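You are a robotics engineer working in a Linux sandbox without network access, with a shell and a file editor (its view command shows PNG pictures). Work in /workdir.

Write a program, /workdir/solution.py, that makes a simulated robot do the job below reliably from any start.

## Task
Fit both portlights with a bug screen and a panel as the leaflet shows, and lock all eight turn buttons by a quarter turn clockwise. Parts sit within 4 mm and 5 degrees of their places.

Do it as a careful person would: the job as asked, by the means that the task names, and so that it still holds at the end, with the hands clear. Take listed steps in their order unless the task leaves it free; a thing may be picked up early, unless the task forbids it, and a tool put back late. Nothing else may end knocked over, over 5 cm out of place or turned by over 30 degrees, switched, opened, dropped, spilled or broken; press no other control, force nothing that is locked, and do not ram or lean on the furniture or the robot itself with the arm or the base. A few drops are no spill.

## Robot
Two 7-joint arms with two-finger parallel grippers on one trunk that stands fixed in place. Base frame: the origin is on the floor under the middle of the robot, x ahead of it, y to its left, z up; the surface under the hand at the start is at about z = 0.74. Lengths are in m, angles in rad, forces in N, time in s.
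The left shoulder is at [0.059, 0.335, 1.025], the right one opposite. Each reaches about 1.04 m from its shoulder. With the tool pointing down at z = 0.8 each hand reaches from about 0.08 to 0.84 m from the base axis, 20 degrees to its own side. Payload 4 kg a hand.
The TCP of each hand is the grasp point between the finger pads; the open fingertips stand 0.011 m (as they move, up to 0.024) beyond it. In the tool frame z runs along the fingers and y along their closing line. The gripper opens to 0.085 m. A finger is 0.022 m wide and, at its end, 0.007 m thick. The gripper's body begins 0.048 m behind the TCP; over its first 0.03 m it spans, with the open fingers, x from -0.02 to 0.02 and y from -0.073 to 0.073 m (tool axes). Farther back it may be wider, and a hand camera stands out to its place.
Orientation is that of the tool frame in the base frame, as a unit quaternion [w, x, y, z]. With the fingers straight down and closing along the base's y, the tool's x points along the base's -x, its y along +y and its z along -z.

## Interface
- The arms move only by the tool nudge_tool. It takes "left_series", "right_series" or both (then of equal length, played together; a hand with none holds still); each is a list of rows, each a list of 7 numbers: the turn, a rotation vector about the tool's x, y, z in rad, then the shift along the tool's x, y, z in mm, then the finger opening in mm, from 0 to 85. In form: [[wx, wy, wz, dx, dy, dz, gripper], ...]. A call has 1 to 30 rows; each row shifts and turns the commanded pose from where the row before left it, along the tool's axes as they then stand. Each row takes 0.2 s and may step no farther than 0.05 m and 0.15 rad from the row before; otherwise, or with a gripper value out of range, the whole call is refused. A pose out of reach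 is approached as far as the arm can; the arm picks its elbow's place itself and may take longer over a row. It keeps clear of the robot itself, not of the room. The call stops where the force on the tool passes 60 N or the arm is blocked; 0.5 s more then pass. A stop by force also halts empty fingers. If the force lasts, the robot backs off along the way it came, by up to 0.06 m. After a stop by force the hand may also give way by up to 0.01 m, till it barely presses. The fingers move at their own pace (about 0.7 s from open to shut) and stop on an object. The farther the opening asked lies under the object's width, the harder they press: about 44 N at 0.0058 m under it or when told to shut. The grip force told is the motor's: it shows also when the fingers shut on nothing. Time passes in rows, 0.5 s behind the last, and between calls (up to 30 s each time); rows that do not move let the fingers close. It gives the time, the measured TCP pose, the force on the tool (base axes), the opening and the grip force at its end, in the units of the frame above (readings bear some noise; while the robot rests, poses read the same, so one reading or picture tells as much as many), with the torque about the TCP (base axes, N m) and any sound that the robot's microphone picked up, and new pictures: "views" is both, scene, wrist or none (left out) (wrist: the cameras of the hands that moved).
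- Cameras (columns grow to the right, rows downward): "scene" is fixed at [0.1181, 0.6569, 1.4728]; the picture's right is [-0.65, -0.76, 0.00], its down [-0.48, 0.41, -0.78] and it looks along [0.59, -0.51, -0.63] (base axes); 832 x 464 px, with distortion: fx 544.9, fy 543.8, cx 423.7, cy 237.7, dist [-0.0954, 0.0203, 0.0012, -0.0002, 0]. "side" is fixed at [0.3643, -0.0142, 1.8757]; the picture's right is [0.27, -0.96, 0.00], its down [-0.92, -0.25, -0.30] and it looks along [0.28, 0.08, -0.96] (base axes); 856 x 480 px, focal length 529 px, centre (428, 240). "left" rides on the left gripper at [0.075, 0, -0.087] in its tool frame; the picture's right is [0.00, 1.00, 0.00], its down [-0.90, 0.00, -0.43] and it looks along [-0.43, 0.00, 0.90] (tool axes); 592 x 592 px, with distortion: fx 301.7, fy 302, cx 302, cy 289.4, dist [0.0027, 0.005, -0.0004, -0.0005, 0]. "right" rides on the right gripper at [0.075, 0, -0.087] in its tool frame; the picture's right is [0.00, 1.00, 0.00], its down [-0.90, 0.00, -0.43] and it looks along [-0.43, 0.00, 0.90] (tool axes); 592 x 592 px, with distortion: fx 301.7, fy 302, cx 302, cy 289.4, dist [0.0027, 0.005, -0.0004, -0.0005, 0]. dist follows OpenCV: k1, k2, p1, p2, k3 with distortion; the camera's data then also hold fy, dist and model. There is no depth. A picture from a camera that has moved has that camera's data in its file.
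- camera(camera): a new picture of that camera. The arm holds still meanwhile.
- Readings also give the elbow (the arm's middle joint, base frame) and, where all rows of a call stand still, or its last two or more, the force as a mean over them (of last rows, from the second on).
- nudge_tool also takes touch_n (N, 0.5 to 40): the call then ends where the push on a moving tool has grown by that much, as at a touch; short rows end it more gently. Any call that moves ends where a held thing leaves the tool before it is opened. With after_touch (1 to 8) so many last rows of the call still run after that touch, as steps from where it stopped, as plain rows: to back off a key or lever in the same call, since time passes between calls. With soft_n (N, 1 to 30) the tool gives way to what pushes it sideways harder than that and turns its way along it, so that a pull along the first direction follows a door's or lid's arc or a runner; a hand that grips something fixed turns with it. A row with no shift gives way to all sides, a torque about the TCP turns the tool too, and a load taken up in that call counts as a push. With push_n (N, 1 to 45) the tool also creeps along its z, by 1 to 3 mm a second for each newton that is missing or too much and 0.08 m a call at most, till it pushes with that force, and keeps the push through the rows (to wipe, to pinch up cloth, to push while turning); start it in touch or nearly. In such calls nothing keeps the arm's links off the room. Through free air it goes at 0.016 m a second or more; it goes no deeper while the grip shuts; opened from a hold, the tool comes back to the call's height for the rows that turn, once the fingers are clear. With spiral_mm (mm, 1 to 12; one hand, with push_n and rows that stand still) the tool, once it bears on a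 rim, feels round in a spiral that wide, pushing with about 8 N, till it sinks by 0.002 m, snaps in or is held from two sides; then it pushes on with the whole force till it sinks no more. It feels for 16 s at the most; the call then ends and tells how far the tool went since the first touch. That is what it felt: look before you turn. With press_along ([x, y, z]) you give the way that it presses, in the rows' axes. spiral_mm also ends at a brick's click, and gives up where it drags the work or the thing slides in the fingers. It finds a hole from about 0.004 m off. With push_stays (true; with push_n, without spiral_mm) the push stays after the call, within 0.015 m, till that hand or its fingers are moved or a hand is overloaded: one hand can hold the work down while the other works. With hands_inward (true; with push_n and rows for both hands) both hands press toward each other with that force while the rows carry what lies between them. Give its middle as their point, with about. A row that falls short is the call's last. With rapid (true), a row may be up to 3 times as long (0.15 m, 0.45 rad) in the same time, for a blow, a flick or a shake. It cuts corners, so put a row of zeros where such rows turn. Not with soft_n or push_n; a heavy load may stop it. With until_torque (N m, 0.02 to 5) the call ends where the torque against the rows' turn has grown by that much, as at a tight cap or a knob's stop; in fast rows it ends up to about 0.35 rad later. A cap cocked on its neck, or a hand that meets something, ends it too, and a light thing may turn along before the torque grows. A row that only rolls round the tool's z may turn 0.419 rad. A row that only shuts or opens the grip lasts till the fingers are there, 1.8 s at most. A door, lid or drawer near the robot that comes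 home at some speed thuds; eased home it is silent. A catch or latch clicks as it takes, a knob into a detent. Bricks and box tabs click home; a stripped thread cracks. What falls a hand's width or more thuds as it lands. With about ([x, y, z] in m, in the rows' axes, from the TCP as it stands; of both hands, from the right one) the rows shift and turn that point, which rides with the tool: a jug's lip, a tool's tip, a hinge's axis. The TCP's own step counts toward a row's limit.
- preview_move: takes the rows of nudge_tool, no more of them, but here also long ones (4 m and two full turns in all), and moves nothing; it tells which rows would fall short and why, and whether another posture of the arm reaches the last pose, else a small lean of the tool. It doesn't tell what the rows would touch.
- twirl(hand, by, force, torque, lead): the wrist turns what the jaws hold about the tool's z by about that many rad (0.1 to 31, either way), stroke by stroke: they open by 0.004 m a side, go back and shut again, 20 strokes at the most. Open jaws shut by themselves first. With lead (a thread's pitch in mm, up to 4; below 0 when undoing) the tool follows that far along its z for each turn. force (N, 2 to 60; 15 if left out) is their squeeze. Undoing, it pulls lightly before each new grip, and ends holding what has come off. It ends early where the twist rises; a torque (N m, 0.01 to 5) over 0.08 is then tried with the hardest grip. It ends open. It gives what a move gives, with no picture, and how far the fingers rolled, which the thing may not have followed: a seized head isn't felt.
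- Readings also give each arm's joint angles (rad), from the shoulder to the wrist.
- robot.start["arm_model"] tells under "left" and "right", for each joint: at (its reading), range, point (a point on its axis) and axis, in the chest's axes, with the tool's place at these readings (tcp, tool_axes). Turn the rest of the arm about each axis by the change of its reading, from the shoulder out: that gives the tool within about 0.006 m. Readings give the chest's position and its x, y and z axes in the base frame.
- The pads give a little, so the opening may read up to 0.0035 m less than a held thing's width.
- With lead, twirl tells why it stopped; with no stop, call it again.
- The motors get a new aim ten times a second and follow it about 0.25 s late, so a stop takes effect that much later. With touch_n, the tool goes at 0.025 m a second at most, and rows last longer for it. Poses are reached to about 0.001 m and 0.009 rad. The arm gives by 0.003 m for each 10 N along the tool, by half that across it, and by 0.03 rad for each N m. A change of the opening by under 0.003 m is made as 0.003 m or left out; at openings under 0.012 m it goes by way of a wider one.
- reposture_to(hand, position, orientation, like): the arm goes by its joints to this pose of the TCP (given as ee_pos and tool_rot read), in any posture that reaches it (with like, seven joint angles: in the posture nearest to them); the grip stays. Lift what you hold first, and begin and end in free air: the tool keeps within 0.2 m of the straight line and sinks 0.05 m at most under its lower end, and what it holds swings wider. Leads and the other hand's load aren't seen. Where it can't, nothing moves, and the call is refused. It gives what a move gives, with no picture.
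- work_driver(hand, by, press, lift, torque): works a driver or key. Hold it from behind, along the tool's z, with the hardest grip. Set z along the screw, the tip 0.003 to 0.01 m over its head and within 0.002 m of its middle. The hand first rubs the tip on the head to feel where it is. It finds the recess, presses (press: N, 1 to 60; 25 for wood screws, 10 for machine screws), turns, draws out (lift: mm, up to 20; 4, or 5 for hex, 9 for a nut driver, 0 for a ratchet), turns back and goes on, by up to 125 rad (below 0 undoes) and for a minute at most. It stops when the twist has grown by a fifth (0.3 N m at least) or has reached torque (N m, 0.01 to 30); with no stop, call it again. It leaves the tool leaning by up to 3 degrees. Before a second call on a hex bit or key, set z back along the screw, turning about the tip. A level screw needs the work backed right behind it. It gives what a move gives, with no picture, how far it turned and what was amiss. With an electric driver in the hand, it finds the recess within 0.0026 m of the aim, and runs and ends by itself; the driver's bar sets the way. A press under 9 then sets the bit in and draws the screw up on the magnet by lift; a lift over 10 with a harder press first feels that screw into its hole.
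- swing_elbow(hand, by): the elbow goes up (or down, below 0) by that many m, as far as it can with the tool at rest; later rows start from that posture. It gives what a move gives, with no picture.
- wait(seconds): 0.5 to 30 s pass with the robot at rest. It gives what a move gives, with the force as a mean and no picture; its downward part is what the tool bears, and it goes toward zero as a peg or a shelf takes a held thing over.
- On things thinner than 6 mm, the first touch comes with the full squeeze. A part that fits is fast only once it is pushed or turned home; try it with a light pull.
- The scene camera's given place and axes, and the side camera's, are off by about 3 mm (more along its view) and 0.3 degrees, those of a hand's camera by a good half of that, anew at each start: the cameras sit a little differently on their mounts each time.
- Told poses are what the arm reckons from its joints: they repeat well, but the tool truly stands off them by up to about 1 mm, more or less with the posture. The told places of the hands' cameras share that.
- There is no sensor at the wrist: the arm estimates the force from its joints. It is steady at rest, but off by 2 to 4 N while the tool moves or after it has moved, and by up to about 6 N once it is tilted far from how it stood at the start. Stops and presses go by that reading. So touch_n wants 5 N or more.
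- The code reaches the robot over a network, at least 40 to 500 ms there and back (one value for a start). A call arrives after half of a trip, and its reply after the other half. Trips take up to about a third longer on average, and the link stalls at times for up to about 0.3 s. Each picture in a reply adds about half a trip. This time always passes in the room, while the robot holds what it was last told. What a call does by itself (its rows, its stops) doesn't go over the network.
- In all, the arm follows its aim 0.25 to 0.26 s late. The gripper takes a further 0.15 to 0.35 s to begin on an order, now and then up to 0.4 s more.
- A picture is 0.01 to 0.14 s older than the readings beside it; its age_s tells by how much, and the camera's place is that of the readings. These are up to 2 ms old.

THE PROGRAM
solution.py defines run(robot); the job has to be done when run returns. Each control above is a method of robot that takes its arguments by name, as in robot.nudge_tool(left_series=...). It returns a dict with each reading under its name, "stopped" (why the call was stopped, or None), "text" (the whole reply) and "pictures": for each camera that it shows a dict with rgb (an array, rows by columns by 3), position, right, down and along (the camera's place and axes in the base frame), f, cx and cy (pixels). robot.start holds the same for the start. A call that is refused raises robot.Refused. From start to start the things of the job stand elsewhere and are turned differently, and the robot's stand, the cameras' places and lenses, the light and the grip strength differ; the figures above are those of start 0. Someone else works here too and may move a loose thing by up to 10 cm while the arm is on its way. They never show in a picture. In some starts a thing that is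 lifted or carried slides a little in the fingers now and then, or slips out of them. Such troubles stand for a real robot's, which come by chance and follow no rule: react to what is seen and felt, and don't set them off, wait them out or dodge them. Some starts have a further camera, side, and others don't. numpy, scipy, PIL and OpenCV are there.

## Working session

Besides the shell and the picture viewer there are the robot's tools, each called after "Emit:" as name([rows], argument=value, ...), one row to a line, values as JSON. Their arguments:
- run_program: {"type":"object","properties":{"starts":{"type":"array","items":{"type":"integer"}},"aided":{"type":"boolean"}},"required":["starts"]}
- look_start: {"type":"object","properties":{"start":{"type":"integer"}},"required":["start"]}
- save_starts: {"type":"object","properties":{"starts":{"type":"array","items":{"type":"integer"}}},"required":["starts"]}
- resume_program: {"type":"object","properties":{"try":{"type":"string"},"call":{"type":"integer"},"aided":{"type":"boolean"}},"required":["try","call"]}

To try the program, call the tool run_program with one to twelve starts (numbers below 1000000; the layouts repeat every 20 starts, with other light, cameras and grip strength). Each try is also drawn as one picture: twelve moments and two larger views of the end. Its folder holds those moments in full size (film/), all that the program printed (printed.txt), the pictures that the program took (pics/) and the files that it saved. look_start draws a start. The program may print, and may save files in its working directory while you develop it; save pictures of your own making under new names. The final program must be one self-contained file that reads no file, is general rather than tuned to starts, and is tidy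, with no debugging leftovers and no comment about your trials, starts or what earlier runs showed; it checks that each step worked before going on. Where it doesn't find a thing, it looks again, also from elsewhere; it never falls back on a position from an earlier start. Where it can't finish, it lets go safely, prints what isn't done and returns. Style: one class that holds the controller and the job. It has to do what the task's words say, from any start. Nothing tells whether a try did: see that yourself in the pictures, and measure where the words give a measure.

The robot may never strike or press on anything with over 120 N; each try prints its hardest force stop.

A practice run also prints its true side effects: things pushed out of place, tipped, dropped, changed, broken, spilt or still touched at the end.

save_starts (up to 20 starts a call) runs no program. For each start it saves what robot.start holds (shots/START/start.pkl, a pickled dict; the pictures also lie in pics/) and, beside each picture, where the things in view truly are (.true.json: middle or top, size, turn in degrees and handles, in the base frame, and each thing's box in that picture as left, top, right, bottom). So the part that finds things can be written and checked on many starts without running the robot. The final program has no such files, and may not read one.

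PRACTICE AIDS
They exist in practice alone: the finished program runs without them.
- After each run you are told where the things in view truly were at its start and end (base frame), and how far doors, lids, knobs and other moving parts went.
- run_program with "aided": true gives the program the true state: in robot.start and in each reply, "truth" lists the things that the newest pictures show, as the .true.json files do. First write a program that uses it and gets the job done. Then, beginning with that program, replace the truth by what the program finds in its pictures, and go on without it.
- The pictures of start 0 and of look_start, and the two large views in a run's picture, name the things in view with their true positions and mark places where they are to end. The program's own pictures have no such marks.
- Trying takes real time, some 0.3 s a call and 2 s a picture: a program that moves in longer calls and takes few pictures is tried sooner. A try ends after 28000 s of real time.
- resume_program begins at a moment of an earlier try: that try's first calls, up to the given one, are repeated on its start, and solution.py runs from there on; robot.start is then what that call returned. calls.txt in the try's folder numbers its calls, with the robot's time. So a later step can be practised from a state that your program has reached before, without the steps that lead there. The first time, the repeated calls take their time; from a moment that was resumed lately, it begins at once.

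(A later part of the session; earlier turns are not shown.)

```bash
cd /workdir/dev && wc -l main.py && sed -n 1,420p main.py
```

```text
876 main.py
"""Fits both portlights with a bug screen and a panel, and locks their turn buttons."""

from itertools import product
from types import SimpleNamespace as Record

import cv2
import numpy as np
from scipy import ndimage
from scipy.spatial.transform import Rotation
from scipy.special import expit

MM = 1e-3
DEG = np.pi / 180
UP = np.array([0.0, 0.0, 1.0])
SIDES = {"left": 1, "right": -1}

TABLE_Z = 0.74
FRAME_Z = TABLE_Z + 30 * MM
BUTTON_TOP_Z = FRAME_Z + 20 * MM
CARRY_Z = BUTTON_TOP_Z + 20 * MM
PORT_OFFSET = 150                                          # mm from the frame's middle
BUTTON_OFFSETS = ((50, 61), (-50, 61), (-50, -61), (50, -61))  # mm from a port's middle
BUTTON_WIDTH = 8                                           # mm

SHOULDER = np.array([0.059, 0.335, 1.025])
UPPER_ARM, FOREARM, WRIST_TO_TCP = 0.421, 0.314, 0.3095
SURVEY_JOINTS = [0.0, 0.05, 0.0, 1.9, 0.0, 0.6, 0.0]
OPEN = 85                                                  # mm
ATTEMPTS = 8

# Corners of the knuckles, the hand camera and the wrist, in the tool's axes.
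HAND_CORNERS = MM * np.array([
    *product((-20, 20), (-70, 70), (-45, -80)),
    *product((100,), (-25, 25), (-75, -125)),
    *product((-45, 45), (-45, 45), (-110, -180, -250, -320)),
])

# Outline of one half of the gripper in a hand camera's picture, for three openings, as offsets
# from the picture's centre over the focal length.
GRIPPER_OPENINGS = (10, 40, 85)
GRIPPER_OUTLINES = np.array([
    [(10, 26), (46, 34), (59, 82), (102, 100), (132, 110), (320, 265),
     (320, 330), (0, 330), (0, 206), (10, 206), (10, 135), (10, 75)],
    [(46, 28), (82, 36), (99, 80), (157, 100), (194, 113), (320, 222),
     (320, 330), (0, 330), (0, 206), (62, 206), (57, 138), (45, 75)],
    [(106, 45), (137, 45), (172, 85), (232, 122), (287, 140), (320, 142),
     (320, 330), (0, 330), (0, 206), (127, 206), (137, 170), (103, 85)],
]) / 300

WARM, BLUE, DARK, PALE = range(4)

# The map of the work area: x along its rows, y along its columns.
CELL = 4 * MM
GRID = np.stack(np.meshgrid(np.arange(0.42, 1.14, CELL), np.arange(-0.84, 0.84, CELL), indexing="ij"), -1)


# ------------------------------------------------------------------ poses (4 x 4 matrices)

def pose_of(position=(0, 0, 0), turn=(0, 0, 0)):
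    pose = np.eye(4)
    pose[:3, :3] = Rotation.from_rotvec(turn).as_matrix()
    pose[:3, 3] = position
    return pose


def yawed(angle, position=(0, 0, 0)):
    return pose_of(position, UP * angle)


def raised(pose, height):
    return pose_of(UP * height) @ pose


def apply(pose, points):
    return np.asarray(points) @ pose[:3, :3].T + pose[:3, 3]


def difference(start, end):
    """Turn and shift from one pose to another, in the axes of the first."""
    step = np.linalg.inv(start) @ end
    return np.r_[Rotation.from_matrix(step[:3, :3]).as_rotvec(), step[:3, 3]]


def close_to(pose, other, distance, angle):
    step = difference(pose, other)
    return np.linalg.norm(step[3:]) < distance and np.linalg.norm(step[:3]) < angle


def facing_like(pose, other):
    """The pose of a symmetric part, told the way round that is nearer to another pose."""
    return pose if pose[:3, 0] @ other[:3, 0] >= 0 else pose @ yawed(np.pi)


def yaw_of(pose):
    return np.arctan2(pose[1, 0], pose[0, 0])


def tool_pose(position, heading, lean):
    """Fingers down and leaning toward the heading, on which side the hand camera stands."""
    return yawed(heading, position) @ pose_of(turn=(0, -lean, 0)) @ pose_of(turn=(np.pi, 0, 0))


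def grasp_pose(heading, lean, lowest):
    """The tool on a handle that stands at the origin, the shut fingertips reaching down to lowest."""
    pose = tool_pose((0, 0, 0), heading, lean)
    pose[:2, 3] = -17 * MM * pose[:2, 2]
    pose[2, 3] = lowest + (24 * np.cos(lean) + 11 * np.sin(lean)) * MM
    return pose


def viewpoint(grasp):
    """A tool pose over a grasp from which the hand camera sees the whole part."""
    return raised(grasp, 0.09) @ pose_of((0, 0, -0.03))


# ------------------------------------------------------------------ the arms

def shoulder_of(hand):
    return SHOULDER * (1, SIDES[hand], 1)


def heading_of(hand, tool):
    """The tool's heading, counted so that it jumps only where the wrist cannot go."""
    x, y, _ = tool[:3, 3] - shoulder_of(hand)
    outward = np.arctan2(y, x)
    return outward + (np.arctan2(tool[0, 1], -tool[1, 1]) - outward + np.pi) % (2 * np.pi) - np.pi


def path_through(hand, poses, stride):
    """Tool poses along straight lines through the given ones, at most a stride (m) apart."""
    path = [poses[0]]
    for start, end in zip(poses, poses[1:]):
        heading, shift = heading_of(hand, start), end[:3, 3] - start[:3, 3]
        swing = heading_of(hand, end) - heading
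        tilt = difference(yawed(swing) @ start, end)[:3]
        length = max(np.linalg.norm(shift), 0.35 * (abs(swing) + np.linalg.norm(tilt)))
        for share in np.linspace(0, 1, int(length / stride) + 2)[1:]:
            path.append(yawed(share * swing) @ start @ pose_of(turn=share * tilt))
            path[-1][:3, 3] = start[:3, 3] + share * shift
    return path


def rows_along(path, opening):
    steps = [difference(start, end) for start, end in zip(path, path[1:])]
    return [[*step[:3].tolist(), *(step[3:] / MM).tolist(), float(opening)] for step in steps]


def strain(hand, tool):
    """How awkward a tool pose is for the arm with its elbow up; infinite where it is out of reach."""
    arm = tool[:3, 3] - WRIST_TO_TCP * tool[:3, 2] - shoulder_of(hand)
    span = np.linalg.norm(arm)
    if span > UPPER_ARM + FOREARM - 0.008:
        return np.inf
    along = arm / span
    upward = (UP - along * along[2]) / np.hypot(*along[:2])
    angle = np.arccos((FOREARM ** 2 + span ** 2 - UPPER_ARM ** 2) / (2 * FOREARM * span))
    forearm = (along * np.cos(angle) - upward * np.sin(angle)) @ tool[:3, :3]
    bend, roll = np.arccos(forearm[2]), abs(np.arctan2(forearm[1], forearm[0]))
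    excess = (span - 0.67) / 0.03, (0.35 - bend) / 0.15, (bend - 1.7) / 0.1, (roll - 2.2) / 0.2
    return np.square(np.maximum(excess, 0)).sum()


# ------------------------------------------------------------------ the shapes (sizes in mm)

def rectangle(half_x, half_y, profile, probe, centre_x=0, hole=False, gap=0):
    """Samples along a rectangle's sides.

    Each holds the side's cross-section (profile: pairs of inset and height), the direction away
    from the material, and the depth (probe) at which the material shows its plain colour.
    A probe of 0 marks a bright line in place of an edge.
    """
    samples = []
    for normal, offset, length in (((1, 0, 0), half_x, half_y), ((-1, 0, 0), half_x, half_y),
                                   ((0, 1, 0), half_y, half_x), ((0, -1, 0), half_y, half_x)):
        normal = np.array(normal, float)
        away = -normal if hole else normal
        for along in np.linspace(3 - length, length - 3, int(length / 1.5)):
            if abs(along) >= gap or length < gap:
                foot = normal * offset + np.cross(UP, normal) * along + (centre_x, 0, 0)
                section = [foot - away * inset + UP * z for inset, z in profile]
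                samples.append((np.resize(section, (8, 3)) * MM, away, probe * MM))
    return samples


def oval(centre_x, centre_y, half_x, half_y, z):
    """Samples round the two ends of an oval that is let into a surface."""
    samples = []
    for end, angle in product((-1, 1), np.linspace(-75, 75, 9) * DEG):
        normal = np.array([end * np.cos(angle), np.sin(angle), 0])
        point = normal * half_y + (centre_x + end * (half_x - half_y), centre_y, z)
        samples.append((np.resize(point, (8, 3)) * MM, -normal, 2 * MM))
    return samples


def rounded(bottom, top, radius):
    """Cross-section of a plate's rounded edge."""
    arc = [(radius * (1 - np.cos(a)), radius * (1 - np.sin(a))) for a in np.arange(4) * 22 * DEG]
    return [(a, top - b) for a, b in arc] + [(a, bottom + b) for a, b in arc]


def edge_model(*groups, dark=False):
    section, away, probe = map(np.array, zip(*sum(groups, [])))
    return Record(section=section, away=away, probe=probe, dark=dark)


# A thing's x runs along its length. The frame's origin is in its top, a part's in its underside.
# A pattern lists areas: a colour, whether it is wanted there, a box, and boxes left out of that
# (half length, half width and, for a pair of boxes, their offset).
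# A grip is the hand's heading on the part, the handle's width that way, and how far the part
# may be left to turn into line as the fingers shut.
FRAME = Record(
    name="frame",
    edges=edge_model(rectangle(241, 85, rounded(-30, 0, 2.5), 3),
                     *(rectangle(54.9, 42.45, [(0, 0)], 3, side * PORT_OFFSET, hole=True) for side in (-1, 1)),
                     *(oval(side * PORT_OFFSET + x, y, 16.3, 8.3, 0.3) for side in (-1, 1) for x, y in BUTTON_OFFSETS)),
    pattern=[(PALE, True, (240, 85), (57, 44, PORT_OFFSET)),
             (PALE, False, (50, 38, PORT_OFFSET)),
             (PALE, False, (255, 100), (243, 87))],
    half_size=np.array([241, 85]), yaws=np.arange(50, 131, 2) * DEG)
SCREEN = Record(
    name="bug screen",
    edges=edge_model(rectangle(54, 41.5, rounded(0, 6.4, 2.5), 4), dark=True),
    pattern=[(DARK, True, (54, 41.5), (46, 33.5)),
             (DARK, True, (46, 4)),
             (DARK, False, (66, 53), (57, 44)),
             (DARK, False, (5, 10, 63))],
    half_size=np.array([54, 41.5]), yaws=np.arange(0, 180, 5) * DEG,
    seated_edges=edge_model(rectangle(54.9, 42.4, [(0, 5.5)], 4), dark=True),
    grips=[(0, 14, 30), (90, 36, 0)], seat_z=FRAME_Z - 23.5 * MM, hover_z=FRAME_Z + 6 * MM)
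STITCHES_AND_STRAP = rectangle(78, 73, [(0, 4.3)], 0), rectangle(74.8, 12.25, [(0, 5.2)], 5, gap=14)
PANEL = Record(
    edges=edge_model(*STITCHES_AND_STRAP, *(oval(x, y, 13.6, 8.1, 4.8) for x, y in BUTTON_OFFSETS)),
    seated_edges=edge_model(*STITCHES_AND_STRAP),
    half_size=np.array([82, 77]), yaws=np.arange(0, 180, 5) * DEG,
    grips=[(0, 24, 0), (90, 14, 0)], seat_z=FRAME_Z, hover_z=BUTTON_TOP_Z + 5 * MM)
BLUE_PANEL = Record(
    name="blue window panel", **vars(PANEL),
    pattern=[(BLUE, True, (82, 77), (58, 44), (82, 14)),
             (DARK, True, (75, 11)),
             (BLUE, False, (96, 91), (85, 80))])
BEIGE_PANEL = Record(
    name="beige shade panel", **vars(PANEL),
    pattern=[(WARM, True, (82, 77), (82, 28)),
             (WARM, True, (82, 28), (77, 14)),
             (DARK, True, (75, 11))])


def corners_of(part):
    return np.array([(x, y, 0) for x, y in product((-1, 1), (-1, 1))]) * (*part.half_size, 0) * MM


# ------------------------------------------------------------------ pictures

def make_view(picture, opening, mount_error):
    """A hand camera's picture with its pose and lens, and the pixels that the gripper leaves free.

    The colour's channels are brightness and two hues that shadows leave unchanged.
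    """
    axes = Rotation.from_matrix(np.array([picture["right"], picture["down"], picture["along"]]).T)
    focal = np.array([picture["f"], picture.get("fy", picture["f"])])
    centre = np.array([picture["cx"], picture["cy"]]) - 0.5
    rgb = np.asarray(picture["rgb"], np.float32)
    red, green, blue = 140 * np.log(rgb + 8).transpose(2, 0, 1)
    free = np.ones(rgb.shape[:2], np.uint8)
    outline = np.apply_along_axis(lambda v: np.interp(opening, GRIPPER_OPENINGS, v), 0, GRIPPER_OUTLINES)
    for side in (-1, 1):
        cv2.fillPoly(free, [np.int32(outline * (side, 1) * focal + centre)], 0)
    return Record(colour=np.dstack([rgb.mean(2), blue - red, green - (red + blue) / 2]),
                  free=np.float32(cv2.erode(free, cv2.getStructuringElement(cv2.MORPH_ELLIPSE, (21, 21)))),
                  pose=pose_of(picture["position"] + axes.apply(mount_error), axes.as_rotvec()),
                  focal=focal, centre=centre, dist=picture.get("dist", np.zeros(5)))


def project(view, points):
    """Pixels of points in the base frame; far outside the picture for those out of sight."""
    local = (points - view.pose[:3, 3]) @ view.pose[:3, :3]
    depth = np.maximum(local[..., 2], 1e-4)
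    x, y = np.clip(local[..., 0] / depth, -1.6, 1.6), np.clip(local[..., 1] / depth, -1.6, 1.6)
    k1, k2, p1, p2, k3 = view.dist
    r2 = x * x + y * y
    radial = 1 + r2 * (k1 + r2 * (k2 + r2 * k3))
    bent = np.stack([x * radial + 2 * p1 * x * y + p2 * (r2 + 2 * x * x),
                     y * radial + 2 * p2 * x * y + p1 * (r2 + 2 * y * y)], -1)
    return bent * view.focal + view.centre


def sample(image, pixels):
    return cv2.remap(image, pixels.astype(np.float32), None, cv2.INTER_LINEAR)


# ------------------------------------------------------------------ finding things by colour

def from_above(view, z):
    """The view's colours on the map at one height, and the cells that it sees."""
    pixels = project(view, np.dstack([GRID, np.full(GRID.shape[:2], z)]))
    return sample(cv2.blur(view.colour, (3, 3)), pixels), sample(view.free, pixels) > 0.99


def map_value(values, points):
    return ndimage.map_coordinates(values, (points[:, :2] - GRID[0, 0]).T / CELL, order=1, mode="nearest")


def table_colour(view):
    colours, seen = from_above(view, TABLE_Z)
    colours = colours[seen & (np.abs(GRID - view.pose[:2, 3] - (0.2, 0)) < 0.22).all(2)]
    return np.median(colours[colours[:, 1] < np.percentile(colours[:, 1], 40)], 0)


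def colour_classes(colours, table):
    """How likely each colour is warm (like the table's), blue, dark or pale."""
    coolness = colours[..., 1] - table[1]
    warm, blue = expit((28 - coolness) / 5), expit((coolness - 100) / 8)
    dark = (1 - warm - blue) * expit((1 - colours[..., 0] / table[0]) / 0.06)
    return np.array([warm, blue, dark, 1 - warm - blue - dark])


def colour_maps(views, z):
    """The colour classes on the map at one height; a half where no view sees it."""
    total, count = 0, 1e-3
    for view in views:
        colours, seen = from_above(view, z)
        total, count = total + seen * (colour_classes(colours, view.table) - 0.5), count + seen
    return np.float32(total / count + 0.5)


def lattice(thing, pitch):
    """A square grid of offsets (mm) that covers a thing's pattern however it is turned."""
    radius = int((np.linalg.norm(thing.half_size) + 20) / pitch)
    return np.mgrid[-radius:radius + 1, -radius:radius + 1].transpose(1, 2, 0) * pitch


def pattern_areas(thing, offsets):
    for colour, wanted, *boxes in thing.pattern:
        inside = [(np.abs(np.abs(offsets) - (sum(box[2:]), 0)) < box[:2]).all(2) for box in boxes]
        yield colour, wanted, inside[0] & ~np.any(inside[1:], 0)


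def search_pattern(views, thing, z):
    """Level poses at one height where a thing's colour pattern shows, each with its match (0 to 1)."""
    maps, offsets = colour_maps(views, z + 3 * MM), lattice(thing, CELL / MM)
    matches = np.ones((len(thing.yaws), *GRID.shape[:2]), np.float32)
    for match, yaw in zip(matches, thing.yaws):
        for colour, wanted, area in pattern_areas(thing, offsets @ yawed(yaw)[:2, :2]):
            share = cv2.filter2D(maps[colour], -1, np.float32(area / area.sum()))
            match *= share if wanted else 1 - share
    best, found = matches.max(0), []
    while best.max() > 0.2 and len(found) < 3:
        cell = np.unravel_index(best.argmax(), best.shape)
        found.append((best[cell], yawed(thing.yaws[matches[(..., *cell)].argmax()], (*GRID[cell], z))))
        best[np.linalg.norm(GRID - GRID[cell], axis=2) < 0.07] = 0
    return found


def pattern_shares(view, part, pose):
    """How well each area of a part's colour pattern is met at a pose (0 to 1)."""
    offsets = lattice(part, 1.5)
    pixels = project(view, apply(pose, np.dstack([offsets, np.full(offsets.shape[:2], 5)]) * MM))
    classes, seen = colour_classes(sample(view.colour, pixels), view.table), sample(view.free, pixels) > 0.99
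    return [((classes[colour][area & seen] if wanted else 1 - classes[colour][area & seen]).sum() + 0.5)
            / ((area & seen).sum() + 1) for colour, wanted, area in pattern_areas(part, offsets)]


def obstacle_heights(views, known, front):
    """Height map of the leaflet stands: a steep ramp behind whatever unknown thing stands on the table."""
    covered = np.all([colour_maps([view], TABLE_Z)[WARM] < 0.6 for view in views], 0)
    covered &= colour_maps(views, TABLE_Z)[WARM] < 0.4
    for thing, pose in known:
        covered &= (np.abs((GRID - pose[:2, 3]) @ pose[:2, :2]) > (thing.half_size + 20) * MM).any(2)
    ahead = GRID[..., 0] > front
    covered = ndimage.binary_opening(covered & ahead, np.ones((6, 1)))
    depth = np.cumsum(np.maximum.accumulate(covered), 0) * CELL
    depth[:, covered[ahead[:, 0].argmax()]] = 0
    depth = ndimage.maximum_filter(ndimage.grey_opening(depth, (1, 15)), (5, 13))
    return TABLE_Z + np.minimum(2.2 * depth, 0.29)


# ------------------------------------------------------------------ measuring things by their edges

def hidden_by(view, points, parts):
    """Which points lie behind one of the given parts (pairs of part and pose)."""
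    hidden = np.zeros(len(points), bool)
    for part, pose in parts:
        inverse = np.linalg.inv(pose)
        eye = apply(inverse, view.pose[:3, 3])
        rays = apply(inverse, points) - eye + 1e-12
        a = (np.r_[-part.half_size - 3, 0] * MM - eye) / rays
        b = (np.r_[part.half_size + 3, 7] * MM - eye) / rays
        enter, leave = np.minimum(a, b).max(1), np.maximum(a, b).min(1)
        hidden |= (enter < leave) & (enter < 1)
    return hidden


def find_edges(view, model, pose, reach, covers):
    """Matches a model's edges to colour steps within reach (m) of where they should show.

    Gives the model's points in sight, each edge's normal in the picture, the pixel where the step
    was found, and how clear it is (0 to 1).
    """
    away = model.away @ pose[:3, :3].T
    section = apply(pose, model.section)
    pixels = project(view, section)
    along = project(view, section[:, 0] + np.cross(pose[:3, 2], away) * MM) - pixels[:, 0]
    normal = along[:, ::-1] * (1, -1) / (np.linalg.norm(along, axis=1, keepdims=True) + 1e-9)
    scale = ((project(view, section[:, 0] + away * MM) - pixels[:, 0]) * normal).sum(1) / MM
    normal, scale = normal * np.sign(scale)[:, None], np.abs(scale)
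    outermost = np.arange(len(away)), np.einsum("nkc,nc->nk", pixels, normal).argmax(1)
    points, pixels = model.section[outermost], pixels[outermost]

    span = np.maximum(reach * scale, 1.5)
    ends = pixels[:, None] + normal[:, None] * np.outer(np.minimum(span, 6) + 1, (-1, 0, 1))[..., None]
    seen = (sample(view.free, ends).min(1) > 0.99) & (scale > 150) & ~hidden_by(view, section[outermost], covers)
    points, pixels, normal, scale, span, probe = (a[seen] for a in (points, pixels, normal, scale, span, model.probe))
    if not seen.any():
        return points, normal, pixels, span

    offsets = np.arange(-np.ceil(span.max()) - 4, np.ceil(span.max()) + 4.1, 0.5)
    sideways = normal[:, None, ::-1] * (1, -1)
    line = pixels[:, None] + normal[:, None] * offsets[:, None]
    colours = np.mean([sample(view.colour, line + k * sideways) for k in np.arange(-2.5, 3)], 0)
    inner = (pixels - normal * np.maximum(probe * scale, 2.5)[:, None])[:, None]
```

```bash
cd /workdir/dev && sed -n 420,880p main.py
```

```text
    inner = (pixels - normal * np.maximum(probe * scale, 2.5)[:, None])[:, None]
    contrast = colours - sample(view.colour, inner + sideways * np.arange(-2, 3)[:, None]).mean(1, keepdims=True)
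    if model.dark:
        contrast[..., 0] = np.maximum(contrast[..., 0], 0)
    step = np.where(probe[:, None] > 0,
                    ndimage.gaussian_filter1d(np.linalg.norm(contrast, axis=2), 1.6, order=1, mode="nearest"),
                    -12 * ndimage.gaussian_filter1d(colours[..., 0], 2.0, order=2, mode="nearest"))

    peak = (step == ndimage.maximum_filter1d(step, 3)) & (np.abs(offsets) <= span[:, None])
    peak &= sample(view.free, line) > 0.99
    merit = np.sqrt(np.maximum(step, 0)) * peak * (1 - 0.5 * (offsets / span[:, None]) ** 2)
    rows, best = np.arange(len(points)), np.clip(merit.argmax(1), 1, len(offsets) - 2)
    before, at, after = step[rows, best - 1], step[rows, best], step[rows, best + 1]
    found = offsets[best] + 0.25 * np.clip((before - after) / np.minimum(before - 2 * at + after, -1e-6), -2, 2)
    return points, normal, pixels + normal * found[:, None], np.clip((at - 1) / 4, 0, 1) * (merit[rows, best] > 0)


def fit_edges(views, model, guess, spread, reach, covers=()):
    """The share of a model's edges that can be laid on those in the views, and its pose then.

    spread is how far the guess may be off: in tilt and yaw (rad), sideways and in height (m).
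    """
    pose = guess
    prior = np.diag(1 / np.square(spread)[[0, 0, 1, 2, 2, 3]])
    nudges = [pose_of(d[3:], d[:3]) for d in np.eye(6) * 1e-5]
    for limit in np.maximum(reach * np.array([1, 1, 0.6, 0.35, 0.2, 0.1]), 0.7 * MM):
        matches = [find_edges(view, model, pose, limit, covers) for view in views]
        clarity = np.concatenate([match[3] for match in matches])
        if clarity.sum() < 10:
            return 0.0, guess

        def misfit(trial):
            return np.concatenate([((project(view, apply(trial, points)) - found) * normal).sum(1)
                                   for view, (points, normal, found, _) in zip(views, matches)])

        error = misfit(pose)
        slopes = np.stack([misfit(pose @ nudge) - error for nudge in nudges], 1) / 1e-5
        step = np.zeros(6)
        for tolerance in np.maximum(limit / MM * np.array([2, 1, 1, 0.5, 0.5]), 0.6):
            weight = 0.5 * clarity / (1 + ((error + slopes @ step) / tolerance) ** 2) ** 2
            step = -np.linalg.solve(slopes.T * weight @ slopes + prior,
                                    slopes.T @ (weight * error) + prior @ difference(guess, pose))
        pose = pose @ pose_of(step[3:], step[:3])
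    return np.mean(np.minimum(2 * clarity, 1) * (np.abs(misfit(pose)) < 1)), pose


def fit_freely(view, part, guess):
    """Like fit_edges for a part that may be tilted; starts anew round the guess while the fit is poor."""
    best = 0.0, guess
    offsets = np.diag([0.2, 0.2, 0.12, 0.009, 0.009, 0.012])
    for offset in (np.zeros(6), *offsets, *-offsets):
        fit = fit_edges([view], part.edges, guess @ pose_of(offset[3:], offset[:3]), (0.1, 0.1, 0.01, 0.01), 6 * MM)
        best = max(best, fit, key=lambda fit: fit[0])
        if best[0] > 0.88:
            break
    return best


def fit_lying(view, part, guess):
    """Like fit_edges for a part at rest, which most likely lies level on the table."""
    level = yawed(yaw_of(guess), (*guess[:2, 3], TABLE_Z))
    on_table = fit_edges([view], part.edges, level, (0.004, 0.1, 0.01, 0.001), 7 * MM)
    if on_table[0] > 0.88 and close_to(on_table[1], guess, 15 * MM, 10 * DEG):
        return on_table
    free = fit_freely(view, part, guess)
    return free if free[0] > on_table[0] + 0.05 else on_table


def is_seated(view, part, seat):
    """Whether the view shows the part down in its seat, with its dark handle in the middle."""
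    share, pose = fit_edges([view], part.seated_edges, seat, (0.02, 0.02, 0.002, 0.002), 2.5 * MM)
    darkness = map_value(colour_maps([view], seat[2, 3] + 15 * MM)[DARK], seat[None, :3, 3])[0]
    return share > 0.65 and darkness > 0.5 and close_to(pose, seat, 4 * MM, 3 * DEG)


def detect(views, part):
    """The poses of all parts of one kind in the views, the clearest first."""
    found = []
    for z in (TABLE_Z, FRAME_Z, BUTTON_TOP_Z):
        for match, guess in search_pattern(views, part, z):
            if all(score < 1.5 or np.linalg.norm(pose[:2, 3] - guess[:2, 3]) > 0.07 for score, pose in found):
                nearest = min(views, key=lambda view: np.linalg.norm(view.pose[:3, 3] - guess[:3, 3]))
                share, pose = fit_lying(nearest, part, guess)
                if share > 0.6:
                    found.append((match + share, pose))
    poses = []
    for score, pose in sorted(found, key=lambda fit: -fit[0]):
        if score > 1.15 and all(np.linalg.norm(pose[:2, 3] - other[:2, 3]) > 0.07 for other in poses):
            poses.append(pose)
    return poses


# ------------------------------------------------------------------ the robot at its job

class PortlightFitter:
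    """Drives both arms through the leaflet's steps. A step that goes wrong raises RuntimeError."""

    def __init__(self, robot):
        self.robot = robot
        self.reading = robot.start
        self.opening = dict.fromkeys(SIDES, OPEN)
        self.mount_error = dict.fromkeys(SIDES, np.zeros(3))
        self.table = {}
        self.frame = None
        self.heights = np.full(GRID.shape[:2], TABLE_Z)
        self.fitted = []

    # -------------------------------------------------------------- the job

    def run(self):
        steps = [("find the portlight frame", self.find_frame),
                 ("fit the left bug screen", self.install, SCREEN, "left"),
                 ("fit the right bug screen", self.install, SCREEN, "right")]
        for panel, port in ((BLUE_PANEL, "left"), (BEIGE_PANEL, "right")):
            steps.append((f"fit the {panel.name}", self.install, panel, port))
            steps += [(f"lock {port} button {number}", self.lock, port, offset)
                      for number, offset in enumerate(BUTTON_OFFSETS, 1)]
        while steps and self.carry_out(*steps[0]):
            steps.pop(0)
        self.attempt("clear the hands", self.clear_hands)
        print("Not done: " + "; ".join(step[0] for step in steps) if steps else "All done.")

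    def carry_out(self, name, action, *arguments):
        return any(self.attempt(name, action, *arguments) for _ in range(ATTEMPTS))

    def attempt(self, name, action, *arguments):
        """Runs a step once; if it goes wrong, lets go safely. Tells whether it worked."""
        try:
            action(*arguments)
            return True
        except (RuntimeError, self.robot.Refused) as trouble:
            print(f"Could not {name} this time: {trouble}.")
        for hand in SIDES:
            self.let_go(hand)
        return False

    def find_frame(self):
        """Finds the frame, measures it and the hand cameras' mounts closely, and maps the obstacles."""
        for views in self.surveys():
            fits = [fit_edges(views, FRAME.edges, guess, (0.003, 0.1, 0.01, 0.002), 8 * MM)
                    for match, guess in search_pattern(views, FRAME, FRAME_Z)[:1] if match > 0.45]
            if fits and fits[0][0] > 0.3:
                break
        else:
            raise RuntimeError("the frame is not in sight")
        self.frame = fits[0][1]
        known = [(part, pose) for part in (SCREEN, BLUE_PANEL, BEIGE_PANEL) for pose in detect(views, part)]
        self.heights = obstacle_heights(views, [(FRAME, self.frame), *known], self.frame[0, 3] - 0.07)
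        left, right = (self.measure_port(hand) for hand in SIDES)
        self.frame = yawed(np.arctan2(*(left - right)[1::-1]), (left + right) / 2)

    def measure_port(self, hand):
        """Looks at the hand's own port from three headings; what differs is the camera's mount error."""
        self.make_room_for(hand)
        offset = np.array([SIDES[hand] * PORT_OFFSET * MM, 0, 0])
        above = apply(self.frame, offset) + (-0.04, SIDES[hand] * 0.02, 0.085)
        slopes = [np.c_[np.eye(3) / 3, np.zeros((3, 3))], [0, 0, 0, 0, 0, 1]]
        values = [-self.mount_error[hand] / 3, FRAME_Z]
        for heading in np.array([90, 0, -90]) * SIDES[hand] * DEG:
            self.travel(hand, tool_pose(above, heading, 0.2))
            view, = self.look(hand)
            share, frame = fit_edges([view], FRAME.edges, self.frame, (0.003, 0.02, 0.01, 0.005), 6 * MM)
            if share < 0.5:
                raise RuntimeError("the frame is unclear from close by")
            slopes.append(2 * np.c_[-view.pose[:3, :3], np.eye(3)])
            values.append(2 * apply(frame, offset))
        solution = np.linalg.lstsq(np.vstack(slopes), np.hstack(values), rcond=None)[0]
        self.mount_error[hand] = self.mount_error[hand] + solution[:3]
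        return solution[3:]

    def install(self, part, port):
        """Brings a part to its seat, by way of the frame's middle if one grip cannot do it."""
        seat = self.seat(part, port)
        pose = self.find(part, port)
        for _ in range(4):
            plan = self.plan_transfer(part, pose, seat)
            self.travel(plan.hand, viewpoint(plan.grasp), opening=OPEN)
            seen = self.inspect(plan.hand, part, pose, seat)
            if seen is not seat and close_to(seen, pose, 12 * MM, 8 * DEG):
                self.pick_up(plan, part, seen)
                seen = self.inspect(plan.hand, part, self.put_down(plan, part), seat)
            if seen is seat:
                self.fitted.append((part, seat))
                return
            pose = seen
        raise RuntimeError(f"the {part.name} is not in its seat yet")

    def seat(self, part, port):
        return self.frame @ pose_of((SIDES[port] * PORT_OFFSET * MM, 0, part.seat_z - FRAME_Z))

    # -------------------------------------------------------------- looking

    def surveys(self):
        """Views of the table from both hands, from one pair of vantage points after another."""
        for x, spots, lean in ((0.54, (0.33, -0.33), 0.6), (0.5, (0.0, -0.55), 0.5),
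                               (0.5, (0.55, 0.0), 0.5), (0.62, (0.4, -0.4), 0.75)):
            for hand, y in sorted(zip(SIDES, spots), key=lambda spot: -abs(spot[1])):
                self.withdraw(hand, tool_pose((x, y, 1.08), 0, lean))
            yield self.look(*SIDES)

    def find(self, part, port):
        """The pose of the free part of this kind that lies nearest to a port."""
        seat, other_seat = self.seat(part, port), self.seat(part, "right" if port == "left" else "left")
        for views in self.surveys():
            poses = [pose for pose in detect(views, part)
                     if part is not SCREEN or np.linalg.norm(pose[:2, 3] - other_seat[:2, 3]) > 10 * MM]
            if poses:
                return min(poses, key=lambda pose: np.linalg.norm(pose[:2, 3] - seat[:2, 3]))
        raise RuntimeError(f"the {part.name} is not in sight")

    def inspect(self, hand, part, guess, seat):
        """The pose of a part at rest, from a close look at where it should be; the seat if it is in it."""
        view, = self.look(hand)
        if np.linalg.norm(guess[:2, 3] - seat[:2, 3]) < 15 * MM and is_seated(view, part, seat):
            return seat
        share, pose = fit_lying(view, part, guess)
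        if share < 0.75:
            poses = [facing_like(pose, guess) for pose in detect([view], part)]
            poses = [pose for pose in poses if np.linalg.norm(pose[:2, 3] - guess[:2, 3]) < 0.13]
            if not poses:
                raise RuntimeError(f"the {part.name} is no longer where it was")
            pose = poses[0]
        return pose

    # -------------------------------------------------------------- planning

    def plan_transfer(self, part, pose, seat):
        """The handiest grip that takes a part to its seat, or else to the flat middle of the frame."""
        goals = [(0, seat @ yawed(turn)) for turn in (0, np.pi)]
        if np.linalg.norm(pose[:2, 3] - self.frame[:2, 3]) > 0.04:
            goals += [(5, self.frame @ yawed(quarters * np.pi / 2)) for quarters in range(4)]
        plans = []
        for hand, (heading, width, leeway), flip, lean in product(
                SIDES, part.grips, (0, 180), np.arange(0, 1.01, 0.1)):
            hold = grasp_pose((heading + flip) * DEG, lean, 7.5 * MM)
            for slew in range(-leeway, leeway + 1, 10):
                grip = yawed(slew * DEG) @ hold
                effort = strain(hand, pose @ grip) + ((lean - 0.2) / 0.4) ** 2 + (slew / 15) ** 2 + width / 40
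                if np.isfinite(effort):
                    plans += [Record(hand=hand, width=width, hold=hold, grip=grip, grasp=pose @ grip, goal=goal,
                                     final=not detour, cost=effort + detour + strain(hand, goal @ hold))
                              for detour, goal in goals]

        def route(plan):
            carried = self.carrying_route(part, plan.grasp @ np.linalg.inv(plan.hold), plan.goal)
            return [viewpoint(plan.grasp), plan.grasp, *(pose @ plan.hold for pose in (*carried, plan.goal))]

        return self.choose(plans, route, lambda plan: apply(np.linalg.inv(plan.hold), corners_of(part)))

    def carrying_route(self, part, start, goal):
        """Poses of a part on its way: up, back to the line of the frame, and over to above its goal."""
        lifted = raised(start, max(CARRY_Z - apply(start, corners_of(part))[:, 2].min(), 0))
        back = yawed(yaw_of(start), (min(start[0, 3], self.frame[0, 3]), start[1, 3], CARRY_Z))
        return [lifted, back, raised(goal, CARRY_Z - goal[2, 3])]

    def choose(self, plans, route, load=lambda plan: np.zeros((0, 3))):
        """The cheapest plan, counting closeness to obstacles, whose route the arm can follow."""
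        plans = sorted((plan for plan in plans if np.isfinite(plan.cost)), key=lambda plan: plan.cost)[:80]
        for plan in plans:
            path = path_through(plan.hand, route(plan), 0.06)
            corners = np.vstack([HAND_CORNERS, load(plan)])
            points = np.vstack([apply(tool, corners) for tool in path])
            heights = map_value(self.heights, points)
            overlap = np.where(heights > TABLE_Z + MM, heights - points[:, 2], 0)
            plan.cost += max(overlap.max(), 0) / (5 * MM) + 0.3 * max(strain(plan.hand, tool) for tool in path)
        for plan in sorted(plans, key=lambda plan: plan.cost)[:20]:
            if np.isfinite(plan.cost):
                self.make_room_for(plan.hand)
                path = path_through(plan.hand, [self.tool(plan.hand), *route(plan)], 0.2)
                preview = self.robot.preview_move(**{f"{plan.hand}_series": rows_along(path, OPEN)[:30]})
                if "fall short" not in preview["text"]:
                    return plan
        raise RuntimeError("no grip is within reach")

    # -------------------------------------------------------------- handling the parts

    def pick_up(self, plan, part, pose):
        hand = plan.hand
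        self.travel(hand, raised(pose @ plan.grip, 0.03), opening=plan.width + 30)
        share, seen = fit_lying(*self.look(hand), part, pose)
        if share < 0.4 or not close_to(seen, pose, 10 * MM, 10 * DEG):
            raise RuntimeError(f"the {part.name} is no longer where it was")
        self.grasp(hand, pose @ plan.grip, plan.width)

    def put_down(self, plan, part):
        """Carries the held part to the plan's goal and lets go; gives the pose in which it was left."""
        hand, in_hand = plan.hand, np.linalg.inv(plan.hold)
        lifted, *onward = self.carrying_route(part, self.tool(hand) @ in_hand, plan.goal)
        self.travel(hand, lifted @ plan.hold, stride=0.015)
        in_hand, _ = self.measure_held(hand, part, in_hand)
        self.travel(hand, *(pose @ np.linalg.inv(in_hand) for pose in onward), stride=0.025)

        for tries in range(3):
            in_hand, goal = self.line_up(hand, part, in_hand, plan.goal)
            tool = self.tool(hand)
            self.move(hand, raised(tool, goal[2, 3] - (tool @ in_hand)[2, 3] - 4 * MM), stride=1.5 * MM, touch_n=7)
            self.check_grip(hand)
            if (self.tool(hand) @ in_hand)[2, 3] < goal[2, 3] + 3 * MM:
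                break
            self.travel(hand, tool, stride=0.01)
        else:
            raise RuntimeError(f"the {part.name} does not go down into its place")

        pose = self.tool(hand) @ in_hand
        self.set_fingers(hand, plan.width + 20)
        self.travel(hand, raised(self.tool(hand), 0.03), stride=0.01)
        self.travel(hand, viewpoint(pose @ plan.hold), opening=OPEN)
        return pose

    def measure_held(self, hand, part, in_hand):
        """The held part's pose in the tool's axes, and the view that shows it."""
        view, = self.look(hand)
        self.check_grip(hand)
        share, pose = fit_freely(view, part, self.tool(hand) @ in_hand)
        if share < 0.5:
            raise RuntimeError(f"the {part.name} is unclear in the hand")
        return np.linalg.inv(self.tool(hand)) @ pose, view

    def line_up(self, hand, part, in_hand, goal):
        """Brings the held part just over its goal, by pictures that show both it and the frame.

        Gives the part's pose in the tool's axes and the goal as the last picture shows it.
        """
        for moves in range(5):
            in_hand, view = self.measure_held(hand, part, in_hand)
            held = self.tool(hand) @ in_hand
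            _, frame = fit_edges([view], FRAME.edges, self.frame, (0.002, 0.005, 0.001, 0.001), 2.5 * MM,
                                 [(part, held), *self.fitted])
            seen_goal = frame @ np.linalg.inv(self.frame) @ goal
            hover = raised(seen_goal, part.hover_z - goal[2, 3])
            error = np.abs(difference(hover, held))
            if (error < (0.03, 0.03, 0.008, 0.5 * MM, 0.5 * MM, 2 * MM)).all() or moves == 4:
                return in_hand, seen_goal
            self.travel(hand, hover @ np.linalg.inv(in_hand), stride=0.01)

    # -------------------------------------------------------------- the buttons

    def lock(self, port, offset):
        """Turns one button a quarter turn clockwise."""
        button = self.frame @ pose_of(np.array([SIDES[port] * PORT_OFFSET + offset[0], offset[1], 0]) * MM)

        def turned(plan, angle):
            return button @ yawed(-angle * DEG) @ plan.grip

        def route(plan):
            return [raised(turned(plan, 0), 0.04), turned(plan, 0), turned(plan, 92), raised(turned(plan, 92), 0.04)]

        plans = [Record(hand=hand, grip=grasp_pose(heading, lean, 7.5 * MM), cost=(lean / 0.25) ** 2 + 2 * (hand != port))
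                 for hand, heading, lean in product(SIDES, (0, np.pi), (0, 0.1, 0.2, 0.3, 0.4))]
        for plan in plans:
            plan.cost += strain(plan.hand, turned(plan, 0)) + strain(plan.hand, turned(plan, 92))
        plan = self.choose(plans, route)
        hand = plan.hand
        self.travel(hand, raised(turned(plan, 0), 0.04), opening=BUTTON_WIDTH + 14)
        self.grasp(hand, turned(plan, 0), BUTTON_WIDTH)
        self.send(hand, rows_along([turned(plan, angle) for angle in np.linspace(0, 92, 17)], 0))
        angle = -difference(button, self.tool(hand) @ np.linalg.inv(plan.grip))[2]
        if angle < 87 * DEG or abs(self.width(hand) - BUTTON_WIDTH) > 2:
            raise RuntimeError("the button did not follow the fingers")
        self.set_fingers(hand, BUTTON_WIDTH + 12)
        self.travel(hand, raised(self.tool(hand), 0.04), stride=0.015)

    # -------------------------------------------------------------- moving the hands

    def tool(self, hand):
        w, x, y, z = self.reading[f"{hand}_tool_rot"]
        return pose_of(self.reading[f"{hand}_ee_pos"], Rotation.from_quat([x, y, z, w]).as_rotvec())

    def width(self, hand):
        return self.reading[f"{hand}_gripper_width"] / MM

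    def send(self, hand, rows, **options):
        """Plays rows for one hand; gives the reason if they were stopped."""
        for first in range(0, len(rows), 30):
            self.reading = self.robot.nudge_tool(**{f"{hand}_series": rows[first:first + 30]}, **options)
            if self.reading["stopped"]:
                return self.reading["stopped"]
        return None

    def move(self, hand, *poses, stride=0.04, opening=None, **options):
        if opening is not None:
            self.opening[hand] = opening
        path = path_through(hand, [self.tool(hand), *poses], stride)
        return self.send(hand, rows_along(path, self.opening[hand]), **options)

    def travel(self, hand, *poses, **options):
        """A move through free air, which has to arrive."""
        stopped = self.move(hand, *poses, **options)
        if stopped or not close_to(self.tool(hand), poses[-1], 6 * MM, 3 * DEG):
            raise RuntimeError(f"the {hand} hand did not arrive ({stopped or 'out of reach'})")

    def look(self, *hands):
        still = {f"{hand}_series": [[0.0] * 6 + [float(self.opening[hand])]] for hand in hands}
        self.reading = self.robot.nudge_tool(**still, views="wrist")
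        views = [make_view(self.reading["pictures"][hand], self.width(hand), self.mount_error[hand]) for hand in hands]
        for hand, view in zip(hands, views):
            if hand not in self.table:
                self.table[hand] = table_colour(view)
            view.table = self.table[hand]
        return views

    def set_fingers(self, hand, opening):
        self.opening[hand] = opening
        self.send(hand, [[0.0] * 6 + [float(opening)]] * 2)

    def grasp(self, hand, tool, width):
        """Goes down round a handle and shuts the fingers on it."""
        self.move(hand, tool, stride=4 * MM, touch_n=9)
        if self.tool(hand)[2, 3] > tool[2, 3] + 4 * MM:
            raise RuntimeError("the fingers met something on the way down")
        self.set_fingers(hand, 0)
        if abs(self.width(hand) - width) > 2.5:
            self.set_fingers(hand, width + 20)
            raise RuntimeError("the fingers did not shut on the handle")

    def check_grip(self, hand):
        if self.width(hand) < 5:
            raise RuntimeError("the part left the fingers")

    def let_go(self, hand):
        """Sets down whatever the hand holds, frees the fingers and rises."""
        if self.opening[hand] == 0:
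            if self.width(hand) > BUTTON_WIDTH + 3:
                tool = self.tool(hand)
                self.move(hand, raised(tool, TABLE_Z + 0.025 - tool[2, 3]), stride=2.5 * MM, touch_n=7)
            self.set_fingers(hand, min(self.width(hand) + 16, OPEN))
        tool = self.tool(hand)
        if tool[2, 3] < 0.88:
            self.move(hand, raised(tool, 0.88 - tool[2, 3]), stride=0.015)

    def withdraw(self, hand, target):
        """Takes an empty hand up and back to a high pose, with the arm in its plain posture."""
        tool = self.tool(hand)
        if close_to(tool, target, 5 * MM, 2 * DEG):
            return
        if tool[2, 3] < 1.0 or abs(heading_of(hand, tool)) < 2:
            back = pose_of((min(0.62 - tool[0, 3], 0), 0, max(0.93 - tool[2, 3], 0))) @ tool
            self.move(hand, back, target, opening=OPEN)
        joints = np.array(self.reading[f"{hand}_joint angles"])
        if not close_to(self.tool(hand), target, 5 * MM, 2 * DEG) or np.abs(joints[4:]).max() > 1.5:
            x, y, z, w = Rotation.from_matrix(target[:3, :3]).as_quat().tolist()
            self.reading = self.robot.reposture_to(hand=hand, position=target[:3, 3].tolist(),
                                                   orientation=[w, x, y, z], like=SURVEY_JOINTS)

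    def park(self, hand):
        self.withdraw(hand, tool_pose((0.45, 0.53 * SIDES[hand], 1.08), 0.45 * SIDES[hand], 0.4))

    def make_room_for(self, hand):
        self.park("right" if hand == "left" else "left")

    def clear_hands(self):
        for hand in SIDES:
            self.park(hand)


def run(robot):
    PortlightFitter(robot).run()
```

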